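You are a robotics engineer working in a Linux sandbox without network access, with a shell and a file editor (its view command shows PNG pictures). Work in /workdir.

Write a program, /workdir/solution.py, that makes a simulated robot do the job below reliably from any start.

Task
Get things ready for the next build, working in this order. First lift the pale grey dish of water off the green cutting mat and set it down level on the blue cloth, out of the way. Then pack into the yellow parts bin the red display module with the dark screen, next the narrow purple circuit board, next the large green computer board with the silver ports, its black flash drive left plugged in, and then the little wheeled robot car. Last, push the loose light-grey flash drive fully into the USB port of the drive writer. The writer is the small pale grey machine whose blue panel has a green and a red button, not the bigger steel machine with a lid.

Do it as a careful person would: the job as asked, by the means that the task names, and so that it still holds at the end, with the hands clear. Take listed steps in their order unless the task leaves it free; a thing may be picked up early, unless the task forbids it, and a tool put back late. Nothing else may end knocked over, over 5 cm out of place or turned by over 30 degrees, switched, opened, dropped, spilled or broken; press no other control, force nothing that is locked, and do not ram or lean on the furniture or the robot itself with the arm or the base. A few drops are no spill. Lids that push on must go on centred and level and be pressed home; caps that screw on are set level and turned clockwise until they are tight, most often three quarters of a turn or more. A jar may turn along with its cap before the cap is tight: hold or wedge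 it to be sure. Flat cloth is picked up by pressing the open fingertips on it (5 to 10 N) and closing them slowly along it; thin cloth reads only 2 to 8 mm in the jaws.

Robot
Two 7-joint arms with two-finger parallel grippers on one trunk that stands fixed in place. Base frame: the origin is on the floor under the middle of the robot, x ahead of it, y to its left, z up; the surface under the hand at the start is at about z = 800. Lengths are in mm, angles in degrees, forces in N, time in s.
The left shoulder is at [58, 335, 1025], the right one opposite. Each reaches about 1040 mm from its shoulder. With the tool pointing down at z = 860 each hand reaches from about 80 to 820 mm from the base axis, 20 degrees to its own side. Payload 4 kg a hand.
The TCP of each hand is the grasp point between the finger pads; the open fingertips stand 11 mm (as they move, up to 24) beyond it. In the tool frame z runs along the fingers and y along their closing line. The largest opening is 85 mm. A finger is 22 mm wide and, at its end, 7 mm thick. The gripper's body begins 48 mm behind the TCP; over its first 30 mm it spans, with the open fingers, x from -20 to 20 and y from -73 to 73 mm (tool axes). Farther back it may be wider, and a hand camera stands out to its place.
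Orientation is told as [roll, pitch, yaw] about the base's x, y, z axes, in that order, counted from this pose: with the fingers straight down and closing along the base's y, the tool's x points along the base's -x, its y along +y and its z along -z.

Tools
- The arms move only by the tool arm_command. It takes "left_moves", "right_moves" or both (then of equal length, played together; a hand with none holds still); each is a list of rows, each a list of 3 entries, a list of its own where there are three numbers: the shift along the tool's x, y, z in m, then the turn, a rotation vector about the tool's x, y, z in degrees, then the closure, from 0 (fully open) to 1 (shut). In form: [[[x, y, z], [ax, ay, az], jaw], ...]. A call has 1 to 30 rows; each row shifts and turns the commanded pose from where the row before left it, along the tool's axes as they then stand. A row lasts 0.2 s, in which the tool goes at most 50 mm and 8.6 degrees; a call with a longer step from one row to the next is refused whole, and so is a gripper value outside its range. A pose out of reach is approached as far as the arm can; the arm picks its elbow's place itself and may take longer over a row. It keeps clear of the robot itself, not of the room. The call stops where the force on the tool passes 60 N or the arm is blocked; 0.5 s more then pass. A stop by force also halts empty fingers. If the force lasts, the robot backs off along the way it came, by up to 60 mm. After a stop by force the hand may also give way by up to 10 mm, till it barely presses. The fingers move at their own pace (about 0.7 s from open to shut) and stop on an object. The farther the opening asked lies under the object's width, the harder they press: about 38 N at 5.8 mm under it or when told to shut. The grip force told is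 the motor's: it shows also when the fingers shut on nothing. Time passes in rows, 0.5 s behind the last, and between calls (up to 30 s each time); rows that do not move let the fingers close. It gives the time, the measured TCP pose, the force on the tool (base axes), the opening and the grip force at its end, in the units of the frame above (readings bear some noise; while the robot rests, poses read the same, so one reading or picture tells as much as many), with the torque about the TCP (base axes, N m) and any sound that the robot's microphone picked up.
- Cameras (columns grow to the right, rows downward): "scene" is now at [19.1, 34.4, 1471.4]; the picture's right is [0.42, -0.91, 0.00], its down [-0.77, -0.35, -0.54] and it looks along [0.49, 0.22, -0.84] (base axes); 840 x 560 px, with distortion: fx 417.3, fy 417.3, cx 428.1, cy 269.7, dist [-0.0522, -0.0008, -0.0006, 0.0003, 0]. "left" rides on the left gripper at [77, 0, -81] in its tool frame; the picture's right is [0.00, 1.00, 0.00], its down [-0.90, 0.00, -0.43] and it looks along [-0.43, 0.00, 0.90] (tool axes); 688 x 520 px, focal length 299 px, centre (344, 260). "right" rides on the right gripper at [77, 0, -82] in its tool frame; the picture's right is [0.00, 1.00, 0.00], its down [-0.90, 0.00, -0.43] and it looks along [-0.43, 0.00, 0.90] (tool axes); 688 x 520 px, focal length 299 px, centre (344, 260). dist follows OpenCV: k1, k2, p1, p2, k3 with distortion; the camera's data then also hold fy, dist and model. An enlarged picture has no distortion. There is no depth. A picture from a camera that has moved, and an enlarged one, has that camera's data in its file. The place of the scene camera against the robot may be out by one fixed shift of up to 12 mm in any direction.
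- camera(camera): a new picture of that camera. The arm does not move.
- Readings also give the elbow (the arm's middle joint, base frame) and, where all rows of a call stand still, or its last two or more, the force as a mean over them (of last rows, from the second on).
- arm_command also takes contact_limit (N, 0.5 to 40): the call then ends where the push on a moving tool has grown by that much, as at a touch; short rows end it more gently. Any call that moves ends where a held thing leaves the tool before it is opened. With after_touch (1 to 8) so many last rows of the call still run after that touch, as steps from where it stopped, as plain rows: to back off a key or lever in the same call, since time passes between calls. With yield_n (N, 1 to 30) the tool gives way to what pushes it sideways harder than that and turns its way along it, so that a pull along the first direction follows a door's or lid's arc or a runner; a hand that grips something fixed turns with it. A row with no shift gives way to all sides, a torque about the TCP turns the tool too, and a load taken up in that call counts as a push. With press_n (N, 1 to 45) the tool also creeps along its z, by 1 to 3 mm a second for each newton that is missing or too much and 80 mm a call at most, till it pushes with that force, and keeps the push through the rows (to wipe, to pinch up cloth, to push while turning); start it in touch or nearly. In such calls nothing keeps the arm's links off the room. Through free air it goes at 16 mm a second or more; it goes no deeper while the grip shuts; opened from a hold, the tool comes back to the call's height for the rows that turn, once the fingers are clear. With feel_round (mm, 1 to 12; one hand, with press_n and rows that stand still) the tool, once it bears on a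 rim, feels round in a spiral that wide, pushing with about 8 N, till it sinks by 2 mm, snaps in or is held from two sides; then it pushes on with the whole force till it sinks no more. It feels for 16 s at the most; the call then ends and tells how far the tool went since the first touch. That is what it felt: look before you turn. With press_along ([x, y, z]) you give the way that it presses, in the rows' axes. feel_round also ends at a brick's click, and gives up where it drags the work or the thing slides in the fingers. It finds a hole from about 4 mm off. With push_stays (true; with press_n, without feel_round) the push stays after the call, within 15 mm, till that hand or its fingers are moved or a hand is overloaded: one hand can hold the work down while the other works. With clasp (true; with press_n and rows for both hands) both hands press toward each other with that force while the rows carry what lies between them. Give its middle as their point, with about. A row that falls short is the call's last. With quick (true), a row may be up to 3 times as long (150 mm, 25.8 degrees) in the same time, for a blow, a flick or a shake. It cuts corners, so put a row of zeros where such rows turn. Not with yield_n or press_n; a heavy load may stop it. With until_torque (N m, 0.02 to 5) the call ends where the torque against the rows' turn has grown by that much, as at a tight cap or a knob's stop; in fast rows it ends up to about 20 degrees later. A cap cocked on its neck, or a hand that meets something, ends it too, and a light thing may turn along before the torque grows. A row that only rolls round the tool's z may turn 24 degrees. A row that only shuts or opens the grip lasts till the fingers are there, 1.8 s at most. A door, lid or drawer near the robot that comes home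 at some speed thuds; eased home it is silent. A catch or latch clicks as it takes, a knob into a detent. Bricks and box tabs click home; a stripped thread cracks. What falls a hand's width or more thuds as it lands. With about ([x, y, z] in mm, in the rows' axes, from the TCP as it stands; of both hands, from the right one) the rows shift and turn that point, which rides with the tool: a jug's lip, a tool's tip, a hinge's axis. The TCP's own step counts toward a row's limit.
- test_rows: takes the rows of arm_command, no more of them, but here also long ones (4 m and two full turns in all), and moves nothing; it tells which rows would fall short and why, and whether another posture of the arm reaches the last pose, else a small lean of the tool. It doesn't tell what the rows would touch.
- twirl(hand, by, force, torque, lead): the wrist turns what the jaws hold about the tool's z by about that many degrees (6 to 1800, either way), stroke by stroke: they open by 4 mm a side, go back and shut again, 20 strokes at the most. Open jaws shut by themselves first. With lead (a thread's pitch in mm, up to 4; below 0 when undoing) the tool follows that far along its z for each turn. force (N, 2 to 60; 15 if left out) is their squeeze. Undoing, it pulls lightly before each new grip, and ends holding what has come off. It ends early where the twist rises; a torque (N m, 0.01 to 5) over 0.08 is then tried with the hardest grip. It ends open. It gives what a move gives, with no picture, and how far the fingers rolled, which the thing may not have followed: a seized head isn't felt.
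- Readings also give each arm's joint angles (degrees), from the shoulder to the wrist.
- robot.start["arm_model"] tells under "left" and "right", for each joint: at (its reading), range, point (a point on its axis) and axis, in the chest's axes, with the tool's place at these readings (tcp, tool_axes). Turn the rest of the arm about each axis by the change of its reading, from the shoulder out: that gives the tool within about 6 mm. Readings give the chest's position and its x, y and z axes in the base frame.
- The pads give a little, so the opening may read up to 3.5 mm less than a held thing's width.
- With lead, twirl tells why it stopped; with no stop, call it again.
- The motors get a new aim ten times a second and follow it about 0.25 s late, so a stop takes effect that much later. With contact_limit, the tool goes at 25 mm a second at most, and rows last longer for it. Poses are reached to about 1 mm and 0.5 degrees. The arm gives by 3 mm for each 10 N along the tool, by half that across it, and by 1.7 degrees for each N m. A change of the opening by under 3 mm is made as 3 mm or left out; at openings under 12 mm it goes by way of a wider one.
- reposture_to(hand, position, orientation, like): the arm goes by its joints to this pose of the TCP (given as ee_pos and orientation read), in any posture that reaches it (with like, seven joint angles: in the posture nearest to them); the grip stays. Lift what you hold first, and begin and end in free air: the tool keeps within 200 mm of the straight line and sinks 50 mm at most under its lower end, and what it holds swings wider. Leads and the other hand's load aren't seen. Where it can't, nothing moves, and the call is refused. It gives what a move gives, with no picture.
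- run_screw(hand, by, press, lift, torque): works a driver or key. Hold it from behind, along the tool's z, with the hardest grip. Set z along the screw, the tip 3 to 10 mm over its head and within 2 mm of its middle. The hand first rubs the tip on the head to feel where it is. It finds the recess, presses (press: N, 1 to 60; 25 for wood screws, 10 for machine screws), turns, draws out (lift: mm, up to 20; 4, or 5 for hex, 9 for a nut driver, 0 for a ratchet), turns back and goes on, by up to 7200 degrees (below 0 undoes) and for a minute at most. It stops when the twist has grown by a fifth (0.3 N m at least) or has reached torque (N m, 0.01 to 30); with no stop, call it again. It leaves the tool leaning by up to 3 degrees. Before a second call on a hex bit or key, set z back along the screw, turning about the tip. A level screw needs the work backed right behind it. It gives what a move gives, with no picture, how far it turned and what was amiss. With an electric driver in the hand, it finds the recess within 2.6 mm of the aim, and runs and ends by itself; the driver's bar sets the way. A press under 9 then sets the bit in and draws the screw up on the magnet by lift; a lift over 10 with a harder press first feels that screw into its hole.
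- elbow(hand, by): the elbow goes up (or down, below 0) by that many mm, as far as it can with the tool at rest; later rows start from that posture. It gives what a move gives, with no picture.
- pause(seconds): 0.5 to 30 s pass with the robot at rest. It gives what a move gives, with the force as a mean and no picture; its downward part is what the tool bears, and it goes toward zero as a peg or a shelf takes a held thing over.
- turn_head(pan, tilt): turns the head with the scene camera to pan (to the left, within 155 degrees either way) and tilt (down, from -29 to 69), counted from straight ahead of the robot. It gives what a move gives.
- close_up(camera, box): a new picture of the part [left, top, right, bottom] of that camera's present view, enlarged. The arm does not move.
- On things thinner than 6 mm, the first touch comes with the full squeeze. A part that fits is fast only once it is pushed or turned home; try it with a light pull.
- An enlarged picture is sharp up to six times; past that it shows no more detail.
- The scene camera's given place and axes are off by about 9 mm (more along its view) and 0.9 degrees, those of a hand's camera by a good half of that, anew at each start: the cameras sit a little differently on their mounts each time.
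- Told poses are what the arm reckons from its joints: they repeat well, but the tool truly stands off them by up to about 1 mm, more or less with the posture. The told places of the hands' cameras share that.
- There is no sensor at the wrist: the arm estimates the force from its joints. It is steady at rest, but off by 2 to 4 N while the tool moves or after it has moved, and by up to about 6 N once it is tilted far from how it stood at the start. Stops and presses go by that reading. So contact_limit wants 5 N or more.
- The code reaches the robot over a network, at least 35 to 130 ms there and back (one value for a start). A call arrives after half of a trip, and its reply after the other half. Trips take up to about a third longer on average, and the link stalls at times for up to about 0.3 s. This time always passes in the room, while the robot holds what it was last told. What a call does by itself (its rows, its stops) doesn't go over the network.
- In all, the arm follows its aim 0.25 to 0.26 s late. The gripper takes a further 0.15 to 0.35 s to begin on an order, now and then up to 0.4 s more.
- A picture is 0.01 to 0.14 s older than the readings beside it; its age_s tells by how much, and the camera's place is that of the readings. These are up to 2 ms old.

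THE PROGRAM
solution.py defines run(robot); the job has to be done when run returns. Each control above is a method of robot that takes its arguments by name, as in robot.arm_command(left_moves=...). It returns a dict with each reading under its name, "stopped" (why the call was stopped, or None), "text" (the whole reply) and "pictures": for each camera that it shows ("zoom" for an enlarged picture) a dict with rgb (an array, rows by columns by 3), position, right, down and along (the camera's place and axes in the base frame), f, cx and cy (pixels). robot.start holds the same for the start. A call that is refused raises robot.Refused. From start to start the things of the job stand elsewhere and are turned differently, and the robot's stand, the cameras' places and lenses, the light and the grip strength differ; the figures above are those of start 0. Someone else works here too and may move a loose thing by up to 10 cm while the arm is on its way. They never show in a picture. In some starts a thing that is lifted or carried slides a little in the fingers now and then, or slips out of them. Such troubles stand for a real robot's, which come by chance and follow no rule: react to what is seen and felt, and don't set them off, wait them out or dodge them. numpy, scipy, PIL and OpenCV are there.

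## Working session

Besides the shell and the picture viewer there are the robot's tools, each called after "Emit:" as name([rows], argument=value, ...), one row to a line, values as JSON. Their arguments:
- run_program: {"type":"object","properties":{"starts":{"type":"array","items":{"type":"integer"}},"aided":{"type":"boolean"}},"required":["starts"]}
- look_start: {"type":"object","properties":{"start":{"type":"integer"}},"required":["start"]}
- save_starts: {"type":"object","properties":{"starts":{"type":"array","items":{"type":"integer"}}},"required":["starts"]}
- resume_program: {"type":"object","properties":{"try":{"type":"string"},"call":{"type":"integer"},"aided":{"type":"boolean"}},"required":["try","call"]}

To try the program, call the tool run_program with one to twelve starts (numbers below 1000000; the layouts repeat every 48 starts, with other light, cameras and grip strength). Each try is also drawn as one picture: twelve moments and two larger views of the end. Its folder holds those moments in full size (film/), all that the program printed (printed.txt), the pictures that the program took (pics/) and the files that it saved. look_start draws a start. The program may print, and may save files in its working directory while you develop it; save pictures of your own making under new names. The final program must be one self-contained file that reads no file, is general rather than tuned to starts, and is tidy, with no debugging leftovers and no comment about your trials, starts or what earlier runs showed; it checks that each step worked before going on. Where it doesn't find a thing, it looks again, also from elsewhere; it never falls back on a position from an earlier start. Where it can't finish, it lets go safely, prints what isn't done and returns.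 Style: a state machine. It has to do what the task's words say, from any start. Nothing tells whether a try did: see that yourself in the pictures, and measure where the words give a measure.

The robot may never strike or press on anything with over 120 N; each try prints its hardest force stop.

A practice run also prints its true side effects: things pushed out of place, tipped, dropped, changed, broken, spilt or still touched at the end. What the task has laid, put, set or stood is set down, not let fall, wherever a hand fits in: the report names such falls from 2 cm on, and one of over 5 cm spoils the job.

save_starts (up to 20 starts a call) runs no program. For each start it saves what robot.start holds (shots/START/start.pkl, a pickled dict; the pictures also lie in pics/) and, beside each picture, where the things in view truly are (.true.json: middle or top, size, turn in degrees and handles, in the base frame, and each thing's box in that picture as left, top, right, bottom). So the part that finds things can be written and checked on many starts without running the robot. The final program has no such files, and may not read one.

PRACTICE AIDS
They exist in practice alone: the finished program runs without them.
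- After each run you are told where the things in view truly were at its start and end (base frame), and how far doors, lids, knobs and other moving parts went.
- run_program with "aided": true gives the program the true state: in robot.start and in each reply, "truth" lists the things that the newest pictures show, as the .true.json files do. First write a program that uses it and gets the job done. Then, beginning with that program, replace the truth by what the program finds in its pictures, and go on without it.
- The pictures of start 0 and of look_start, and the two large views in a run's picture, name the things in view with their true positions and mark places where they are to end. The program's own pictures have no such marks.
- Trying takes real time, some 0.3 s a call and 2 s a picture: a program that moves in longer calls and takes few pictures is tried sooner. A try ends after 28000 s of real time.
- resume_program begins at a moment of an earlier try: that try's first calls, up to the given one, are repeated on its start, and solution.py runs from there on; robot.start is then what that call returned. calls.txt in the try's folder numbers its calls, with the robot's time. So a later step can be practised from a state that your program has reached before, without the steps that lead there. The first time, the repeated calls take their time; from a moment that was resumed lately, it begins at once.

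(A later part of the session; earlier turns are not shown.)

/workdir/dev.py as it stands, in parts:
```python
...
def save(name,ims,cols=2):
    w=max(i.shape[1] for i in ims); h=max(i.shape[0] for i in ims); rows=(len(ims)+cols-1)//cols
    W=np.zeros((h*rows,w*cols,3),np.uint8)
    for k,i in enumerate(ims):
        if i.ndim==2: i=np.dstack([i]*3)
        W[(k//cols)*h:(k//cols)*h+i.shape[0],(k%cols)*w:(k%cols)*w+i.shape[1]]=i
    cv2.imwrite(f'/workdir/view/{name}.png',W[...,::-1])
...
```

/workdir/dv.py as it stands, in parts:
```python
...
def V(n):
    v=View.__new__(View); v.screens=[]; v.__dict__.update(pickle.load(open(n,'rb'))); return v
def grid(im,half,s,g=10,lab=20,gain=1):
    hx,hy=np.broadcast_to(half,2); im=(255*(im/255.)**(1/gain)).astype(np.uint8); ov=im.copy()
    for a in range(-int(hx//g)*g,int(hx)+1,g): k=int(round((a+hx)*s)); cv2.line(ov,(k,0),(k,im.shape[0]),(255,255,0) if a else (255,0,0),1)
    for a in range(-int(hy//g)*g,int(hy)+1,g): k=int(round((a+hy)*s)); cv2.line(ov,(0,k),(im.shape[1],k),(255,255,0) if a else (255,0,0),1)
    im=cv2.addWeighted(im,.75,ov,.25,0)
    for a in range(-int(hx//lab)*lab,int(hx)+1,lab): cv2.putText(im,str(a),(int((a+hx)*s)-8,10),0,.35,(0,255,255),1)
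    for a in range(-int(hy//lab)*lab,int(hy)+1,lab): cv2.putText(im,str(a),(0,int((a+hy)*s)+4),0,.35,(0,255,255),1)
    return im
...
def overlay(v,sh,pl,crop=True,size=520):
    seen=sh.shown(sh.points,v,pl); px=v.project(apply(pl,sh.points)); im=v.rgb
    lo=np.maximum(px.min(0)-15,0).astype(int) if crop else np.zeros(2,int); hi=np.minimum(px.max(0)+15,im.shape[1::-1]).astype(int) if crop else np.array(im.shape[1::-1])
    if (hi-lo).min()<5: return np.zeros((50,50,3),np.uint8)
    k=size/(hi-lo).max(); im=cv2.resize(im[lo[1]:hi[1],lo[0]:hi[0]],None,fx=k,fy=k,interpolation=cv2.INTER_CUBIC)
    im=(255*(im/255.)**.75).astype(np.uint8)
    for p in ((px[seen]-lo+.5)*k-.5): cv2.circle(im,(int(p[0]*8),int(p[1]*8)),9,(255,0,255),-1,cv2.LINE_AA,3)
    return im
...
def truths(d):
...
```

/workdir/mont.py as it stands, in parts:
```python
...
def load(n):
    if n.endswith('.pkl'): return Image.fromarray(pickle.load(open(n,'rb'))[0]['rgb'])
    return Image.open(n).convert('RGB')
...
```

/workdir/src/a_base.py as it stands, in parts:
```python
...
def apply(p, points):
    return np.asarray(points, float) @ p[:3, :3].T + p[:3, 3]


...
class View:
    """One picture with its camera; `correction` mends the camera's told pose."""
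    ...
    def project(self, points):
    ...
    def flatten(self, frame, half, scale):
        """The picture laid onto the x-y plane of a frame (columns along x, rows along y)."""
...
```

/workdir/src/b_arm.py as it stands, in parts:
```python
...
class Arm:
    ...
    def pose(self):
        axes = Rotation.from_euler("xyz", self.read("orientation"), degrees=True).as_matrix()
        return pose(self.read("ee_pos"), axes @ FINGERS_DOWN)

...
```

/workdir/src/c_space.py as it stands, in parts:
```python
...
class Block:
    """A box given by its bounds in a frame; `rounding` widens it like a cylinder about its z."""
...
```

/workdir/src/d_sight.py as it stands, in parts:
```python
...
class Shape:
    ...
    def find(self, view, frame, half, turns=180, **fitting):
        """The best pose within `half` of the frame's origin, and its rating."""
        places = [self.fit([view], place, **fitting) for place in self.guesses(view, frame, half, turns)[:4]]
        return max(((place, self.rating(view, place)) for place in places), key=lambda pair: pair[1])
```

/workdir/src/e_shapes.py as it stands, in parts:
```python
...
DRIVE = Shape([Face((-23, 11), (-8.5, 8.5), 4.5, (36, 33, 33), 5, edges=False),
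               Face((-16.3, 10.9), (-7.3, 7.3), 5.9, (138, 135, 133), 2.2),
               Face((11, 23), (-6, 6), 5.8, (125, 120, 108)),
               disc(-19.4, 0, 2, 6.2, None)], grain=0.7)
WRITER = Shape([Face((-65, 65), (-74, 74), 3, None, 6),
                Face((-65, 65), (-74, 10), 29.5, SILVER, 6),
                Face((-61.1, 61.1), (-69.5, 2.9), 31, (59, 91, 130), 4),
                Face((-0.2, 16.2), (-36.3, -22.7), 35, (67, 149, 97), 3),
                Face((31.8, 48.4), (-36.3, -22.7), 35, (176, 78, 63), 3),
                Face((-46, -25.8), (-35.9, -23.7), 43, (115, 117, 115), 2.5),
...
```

View /workdir/runs/012_start0/film.png

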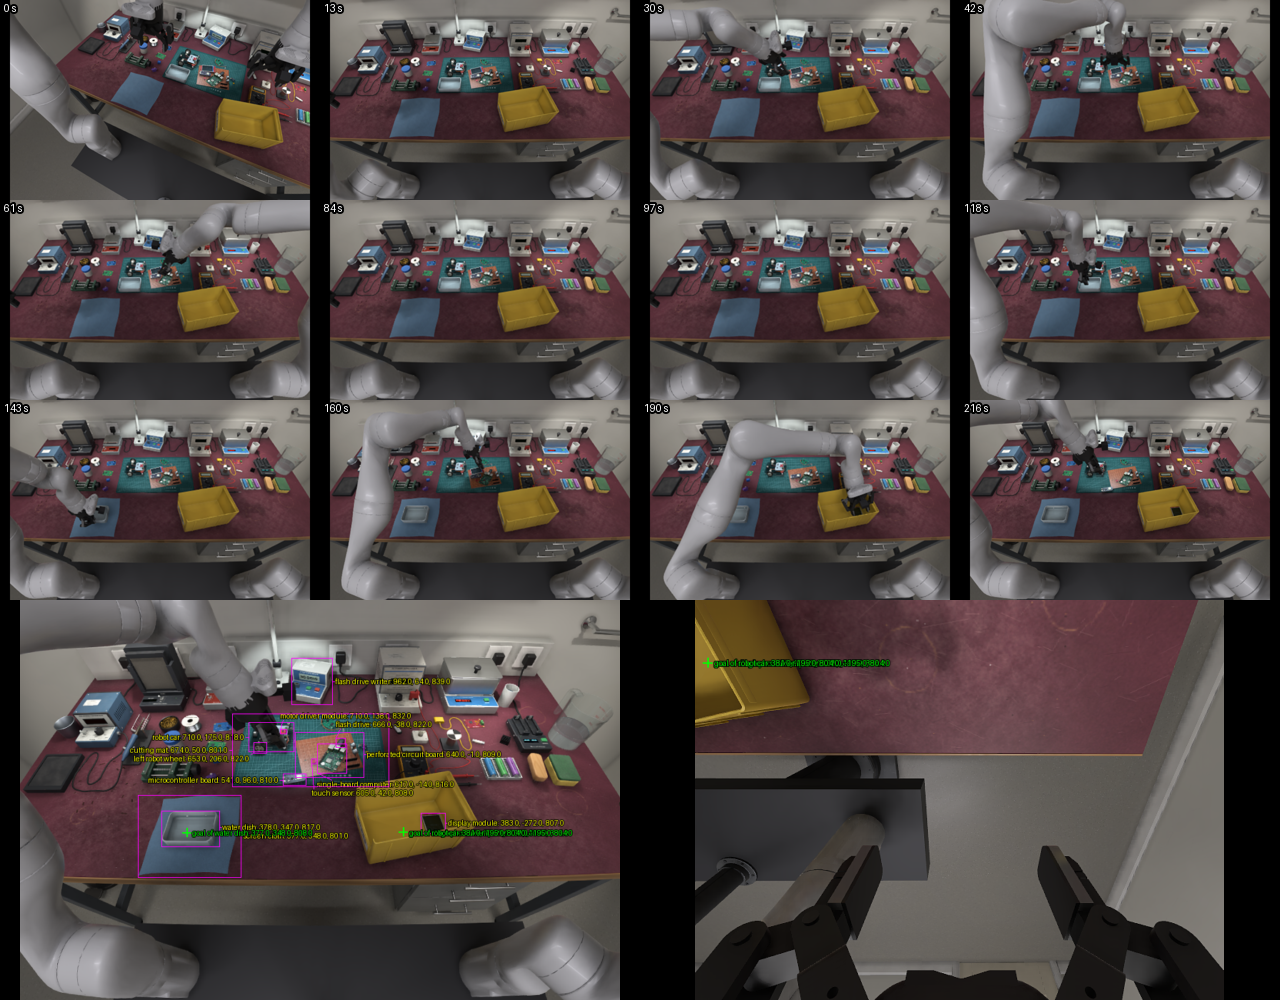

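```bash
cd /workdir && cat >> dv.py <<'E'

def F(run,k):
    """logged find number k of a run -> (shape, view, frame, half, turns, kwargs, pose, rating)"""
    name,d,frame,half,turns,kw,pl,r=pickle.load(open(f'{glob.glob(f"/workdir/runs/{run}*")[0]}/f{k:03d}.pkl','rb'))
    v=View.__new__(View); d=dict(d); v.rgb=cv2.imdecode(d.pop('jpg'),1); v.screens=[]
    for b in d.pop('scr'):
        B=Block.__new__(Block); B.__dict__.update(b); v.screens.append(B)
    v.__dict__.update(d)
    return globals()[name],v,frame,half,turns,kw,pl,r
def tile(ims,cols=3,size=(440,340)):
    out=np.zeros((size[1]*((len(ims)+cols-1)//cols),size[0]*cols,3),np.uint8)
    for i,im in enumerate(ims):
        k=min(size[0]/im.shape[1],size[1]/im.shape[0]); im=cv2.resize(im,None,fx=k,fy=k,interpolation=cv2.INTER_AREA)[:size[1],:size[0]]
        out[i//cols*size[1]:][:im.shape[0],i%cols*size[0]:][:,:im.shape[1]]=im
    return out
def show(run,ks,crop=False,cols=3,size=(440,340),name='f'):
    ims=[]
    for k in ks:
        sh,v,_,_,_,_,pl,r=F(run,k); im=np.ascontiguousarray(overlay(v,sh,pl,crop,max(size)))
        cv2.putText(im,f'{k} {r:.2f}',(4,16),0,.55,(0,255,255),2); ims.append(im)
    save(name,tile(ims,cols,size))
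E
cat dev.py | head -30; python -c "
from dv import *
show('012',[33,35,37,39,41,44],size=(520,400))"
```

```text
import sys; sys.path.insert(0,'/workdir/src')
from xlib import *
def L(n): return pickle.load(open(n,'rb'))
def projm(P,pts):
    d=np.asarray(pts,float)-P['position']; z=d@P['along']; x=d@P['right']/z; y=d@P['down']/z
    if 'dist' in P:
        k1,k2,p1,p2,k3=P['dist']; r=x*x+y*y; f=1+k1*r+k2*r*r+k3*r**3
        x,y=x*f+2*p1*x*y+p2*(r+2*x*x),y*f+p1*(r+2*y*y)+2*p2*x*y
    return np.stack([P['cx']+P['f']*x,P['cy']+P.get('fy',P['f'])*y],-1)
def rect(P,o,ex,ey,xr,yr,s=4,grid=10,gain=1,lab=20):
    u=np.arange(xr[0],xr[1],1/s); v=np.arange(yr[0],yr[1],1/s)
    pts=np.asarray(o,float)+u[None,:,None]*np.asarray(ex,float)+v[:,None,None]*np.asarray(ey,float)
    m=projm(P,pts).astype(np.float32)
    im=cv2.remap(P['rgb'],m[...,0],m[...,1],cv2.INTER_LINEAR)
    im=(255*(im/255.)**(1/gain)).astype(np.uint8)
    if grid:
        ov=im.copy()
        for a in range(int(np.ceil(xr[0]/grid))*grid,int(xr[1]),grid):
            k=int((a-xr[0])*s); cv2.line(ov,(k,0),(k,im.shape[0]),(255,255,0) if a else (255,0,0),1)
        for a in range(int(np.ceil(yr[0]/grid))*grid,int(yr[1]),grid):
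            k=int((a-yr[0])*s); cv2.line(ov,(0,k),(im.shape[1],k),(255,255,0) if a else (255,0,0),1)
        im=cv2.addWeighted(im,.75,ov,.25,0)
        for a in range(int(np.ceil(xr[0]/lab))*lab,int(xr[1]),lab): cv2.putText(im,str(a),(int((a-xr[0])*s)-8,10),0,.35,(0,255,255),1)
        for a in range(int(np.ceil(yr[0]/lab))*lab,int(yr[1]),lab): cv2.putText(im,str(a),(0,int((a-yr[0])*s)+4),0,.35,(0,255,255),1)
    return im
def save(name,ims,cols=2):
    w=max(i.shape[1] for i in ims); h=max(i.shape[0] for i in ims); rows=(len(ims)+cols-1)//cols
    W=np.zeros((h*rows,w*cols,3),np.uint8)
    for k,i in enumerate(ims):
        if i.ndim==2: i=np.dstack([i]*3)
```

```bash
cd /workdir && sed -i 's/save(name,tile(ims,cols,size))/save(name,[tile(ims,cols,size)],1)/' dv.py && python -c "
from dv import *
show('012',[33,35,37,39,41,44],size=(520,400))"
```

```text
(no output)
```

View /workdir/view/f.png

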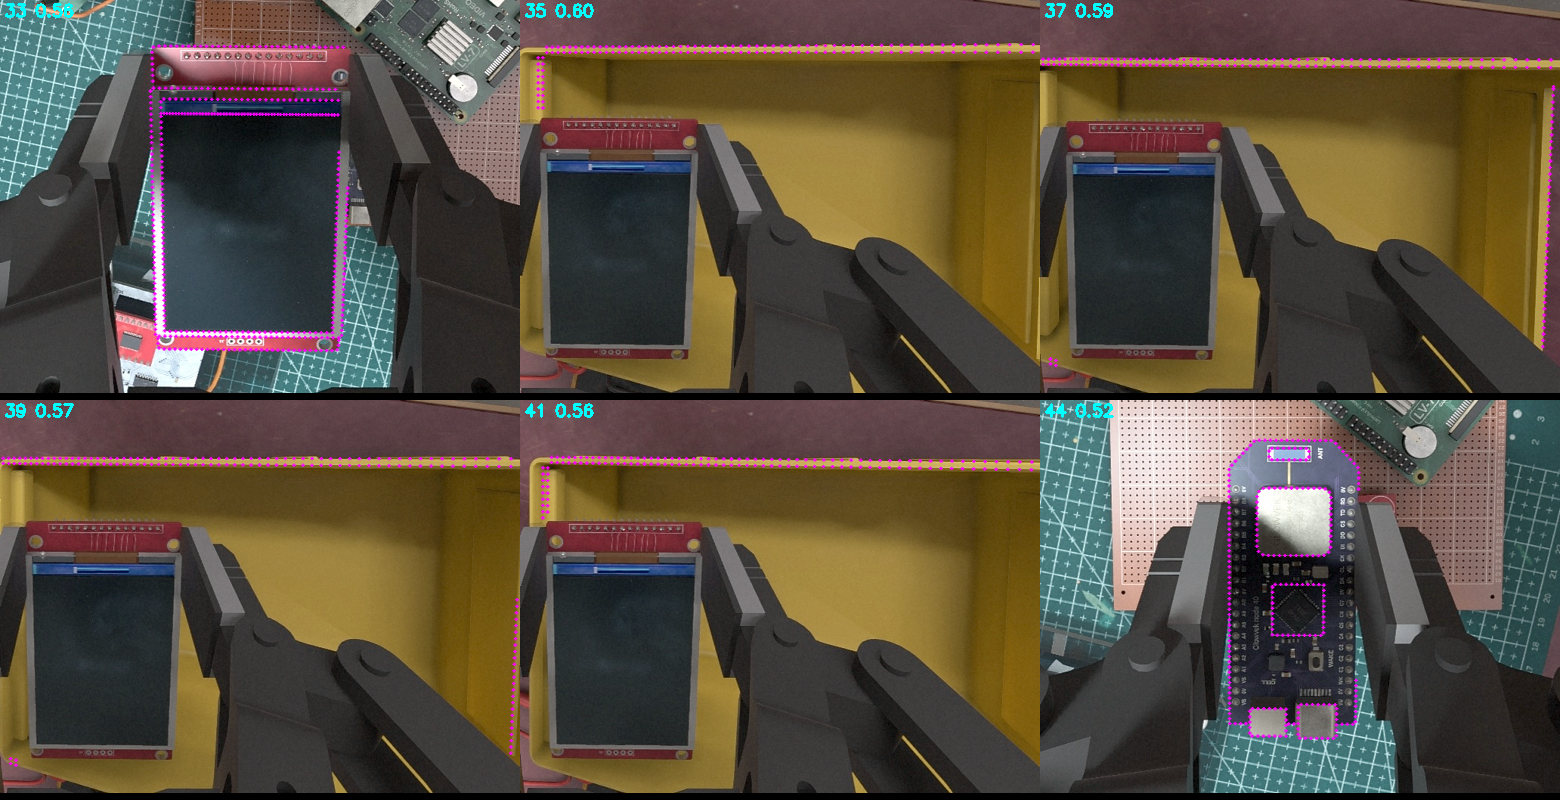

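```bash
cd /workdir && ls runs/009_start5/*.pkl | xargs -n1 basename | tr '\n' ' '; echo; ls runs/010_start0/*.pkl | xargs -n1 basename | tr '\n' ' '; echo; cat refine.py | head -40; cat plan48.py; cat mock.py
```

```text
C.pkl bin_1.pkl bin_2.pkl bin_3.pkl cal_left_1.pkl cal_left_2.pkl cal_left_3.pkl cal_left_4.pkl cal_left_5.pkl cal_left_6.pkl cal_left_7.pkl cal_left_8.pkl cal_right_1.pkl cal_right_2.pkl cal_right_3.pkl cal_right_4.pkl cal_right_5.pkl cal_right_6.pkl cal_right_7.pkl cal_right_8.pkl car_1.pkl car_2.pkl car_3.pkl dish_1.pkl dish_2.pkl dish_3.pkl disp_1.pkl disp_2.pkl disp_3.pkl drive_1.pkl drive_2.pkl drive_3.pkl fing_left.pkl fing_right.pkl mcu_1.pkl mcu_2.pkl mcu_3.pkl sbc_1.pkl sbc_2.pkl sbc_3.pkl scene.pkl scene_bin.pkl scene_mat.pkl scene_wr.pkl tool_left.pkl tool_right.pkl writer_1.pkl writer_2.pkl 
bin_1.pkl bin_2.pkl bin_3.pkl bin_4.pkl cal_left_1.pkl cal_left_2.pkl cal_left_3.pkl cal_left_4.pkl cal_left_5.pkl cal_left_6.pkl cal_left_7.pkl cal_left_8.pkl cal_right_1.pkl cal_right_2.pkl cal_right_3.pkl cal_right_4.pkl cal_right_5.pkl cal_right_6.pkl cal_right_7.pkl cal_right_8.pkl car_1.pkl car_2.pkl car_3.pkl car_4.pkl dish_1.pkl dish_2.pkl dish_3.pkl dish_4.pkl disp_1.pkl disp_2.pkl disp_3.pkl disp_4.pkl drive_1.pkl drive_2.pkl drive_3.pkl head.pkl mcu_1.pkl mcu_2.pkl mcu_3.pkl mcu_4.pkl sbc_1.pkl sbc_2.pkl sbc_3.pkl sbc_4.pkl scene.pkl tile_0.pkl tile_1.pkl tile_2.pkl tile_3.pkl tile_4.pkl writer_1.pkl 
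exec(open('/workdir/dv.py').read().replace("exec(open(f'/workdir/src/{f}.py').read())","exec(open(f'/workdir/src/{f}.py').read().replace('self.grain, self.slope = grain, slope','self.grain, self.slope, self.faces = grain, slope, faces'))"))
def faces_fit(k,dirs,rounds=3):
    sh=SH[k][0]; data=[]
    for d in dirs:
        T=truths(d)
        for n in sorted(glob.glob(d+k+'_?.pkl')):
            v=V(n); data.append([v,sh.find(v,T[k],8,turns=4,play=(99,99,1,.05,.05,99))[0]])
    for r in range(rounds):
        faces=sh.faces; new=[]
        ids=np.concatenate([np.full(len(f.border(1.5*sh.grain)[0]),i) for i,f in enumerate(faces) if f.edges])
        obs=[]
        for v,pl in data:
            seen=sh.shown(sh.points,v,pl); pts,px,ac,w,_=sh.edges_near(v,pl,sh.grain*[2,1.3,1][min(r,2)]); obs.append((v,pl,ids[seen],pts,px,ac,w))
        for i,f in enumerate(faces):
            if not f.edges: new.append(f); continue
            lo,hi=f.corners.min(0),f.corners.max(0)
            def move(p,q): 
                t=(p[:,:2]-lo)/(hi-lo); return p+np.c_[q[[0,2]]*(1-t)+q[[1,3]]*t,np.full(len(p),q[4])][:,:p.shape[1]]
            def res(q): return np.concatenate([((v.project(apply(pl,move(pts[I==i],q)))-px[I==i])*ac[I==i]).sum(1)*w[I==i] for v,pl,I,pts,px,ac,w in obs]+[q*.3])
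            q=least_squares(res,np.zeros(5),loss='cauchy',f_scale=.25*sh.grain).x
            new.append(Face(None,None,f.z+q[4],f.colour,corners=move(f.corners,q)))
        sh=Shape(new,sh.grain,sh.slope)
        for e in data: e[1]=sh.fit([e[0]],e[1],play=(99,99,.3,.05,.05,99))
    cols={}
    for v,pl in data:
        seen=sh.shown(sh.spots,v,pl); c=sample(v.rgb,v.project(apply(pl,sh.spots[seen])))[:,0]
        for o,cc in zip(sh.owner_at(sh.spots[seen]),c): cols.setdefault(o,[]).append(cc)
    print(k,'rating',np.round(np.percentile([sh.rating(v,pl) for v,pl in data],[0,50,100]),2))
    for i,f in enumerate(sh.faces): print('  ',np.round(np.c_[f.corners.min(0),f.corners.max(0)].ravel(),1),round(f.z,1),np.median(cols[i],axis=0) if i in cols else '')
    return [overlay(data[j][0],sh,data[j][1]) for j in (1,len(data)-1)]
if __name__=='__main__':
    ims=[]
    for k in sys.argv[1:]: ims+=faces_fit(k,[f'runs/010_start{s}/' for s in (0,1,3,34,47)])
    save('a',ims,4)
exec(open('/workdir/dv.py').read())
for f in ['g_hand','h_job']: exec(open(f'/workdir/src/{f}.py').read())
import mock
BINS={19:(317,-208,102)}
def job(s):
    j=Job(mock.make(globals(),s)); T=truths(f'start{s}'); th=j.things; off=T['disp'][:2,3]-[686,43]
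    if 'bin' not in T: T['bin']=upright(*(BINS.get(s,(290,-280,30))[:2]),800,BINS.get(s,(0,0,30))[2])
    j.park()
    for a,b in dict(dish='dish',display='disp',purple='mcu',green='sbc',car='car',bin='bin',writer='writer',drive='drive').items(): getattr(th,a).pose=T[b]
    th.mat.pose=upright(*(off+[674,50]),800,0); th.cloth.pose=upright(*(off+[374,350]),800,0)
    return j
if __name__=='__main__':
  cache={}
  for s in map(int,sys.argv[1:]) if sys.argv[1:] else range(48):
    j=job(s); j.berths=cache; out='%2d'%s; t=time.time()
    while j.errands and j.thing is not j.things.drive:
        try:
            j.plan(); g=j.hold; d=j.best_destination(j.hand,j.thing,g)
            out+=' | %s x%3.0f c%+d t%2.0f r%4.1f d%4.1f'%(j.hand.arm.side[0],apply(g.pose,(0,0,fingertip(g.width)))[0],np.sign(round(g.pose[0,0],1)),np.degrees(np.arcsin(g.pose[2,0])),min(9,j.finger_room(j.thing,g)),d[0])
        except Trouble as e: out+=' | NONE                     '
        j.errands.pop(0)
    print(out,'%.0fs'%(time.time()-t),flush=True)
"""kinematic stand-in for the robot, to catch slips of the pen and to test planning"""
import pickle,json,numpy as np
def make(ns,s):
    Chain,pose,turn,Rotation,FD=ns['Chain'],ns['pose'],ns['turn'],ns['Rotation'],ns['FINGERS_DOWN']
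    st=pickle.load(open(f'/workdir/shots/{s}/start.pkl','rb')); T={}
    for c in ['scene','left','right']:
        for t in json.load(open(f'/workdir/shots/{s}/pics/000_{c}.true.json'))['things']: T[t['name']]=t
    st['truth']=list(T.values())
    class R:
        class Refused(Exception): pass
        start=st
        def __init__(m):
            ch=pose(st['chest position'],np.array(st['chest axes']).T)
            m.c={h:Chain(st['arm_model'][h],ch) for h in ('left','right')}; m.q={h:np.array(st[h+'_joint angles']) for h in m.c}; m.w={h:85. for h in m.c}; m.rep=0; m.rows=0
        def out(m,pics={}):
            d=dict(stopped=None,text='',pictures=pics)
            for h in m.c:
                t,p,_=m.c[h].forward(m.q[h]); d[h+'_ee_pos']=t[:3,3]; d[h+'_orientation']=Rotation.from_matrix(t[:3,:3]@FD).as_euler('xyz',degrees=True)
                d[h+'_joint angles']=m.q[h]; d[h+'_gripper_width']=m.w[h]; d[h+'_contact_force']=np.zeros(3); d[h+'_elbow']=p[3]
            return d
        def arm_command(m,left_moves=None,right_moves=None,**k):
            for h,rows in (('left',left_moves),('right',right_moves)):
                if not rows: continue
                assert len(rows)<=30; t=m.c[h].forward(m.q[h])[0]
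                for a,b,j in rows:
                    assert np.linalg.norm(a)<=.05 and np.linalg.norm(b)<=8.6,(a,b)
                    t=t@pose(np.array(a)*1000,turn(b)); m.q[h]=np.clip(m.c[h].track(m.q[h],t,3),*m.c[h].limits.T); m.w[h]=85*(1-j); m.rows+=1
            return m.out()
        def reposture_to(m,hand,position,orientation,like): m.q[hand]=np.array(like); m.rep+=1; return m.out()
        def camera(m,camera): return m.out({camera:st['pictures'][camera]})
        def close_up(m,camera,box): return m.out({'zoom':st['pictures'][camera]})
        def turn_head(m,**k): return m.out()
        def pause(m,**k): return m.out()
        def test_rows(m,**k): return m.out()
    return R()
```

```bash
cd /workdir && (timeout 1500 python plan48.py > plan48.txt 2>&1 &) ; python - <<'E'
from dv import *
ims=[]
for d in ['runs/010_start0/','runs/010_start1/','runs/010_start3/']:
    T=truths(d)
    v=V(d+'writer_1.pkl'); pl,r=WRITER.find(v,T['writer'],10,turns=5)
    ims.append(grid(v.flatten(pl@pose((-35.9,-29.8,43)),(18,14),12)[0],(18,14),12,2,4,1.5))
for d in ['runs/010_start0/']:
    T=truths(d)
    for k in (1,2,3):
        v=V(d+f'drive_{k}.pkl'); pl,r=DRIVE.find(v,T['drive'],10,turns=5)
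        px=v.project(apply(pl,DRIVE.points)); lo=(px.min(0)-25).astype(int).clip(0); hi=(px.max(0)+25).astype(int)
        ims.append(cv2.resize((255*(v.rgb[lo[1]:hi[1],lo[0]:hi[0]]/255)**.7).astype(np.uint8),None,fx=2,fy=2,interpolation=cv2.INTER_CUBIC))
save('f',[tile(ims,3,(440,340))],1)
E
```

```text
(no output)
```

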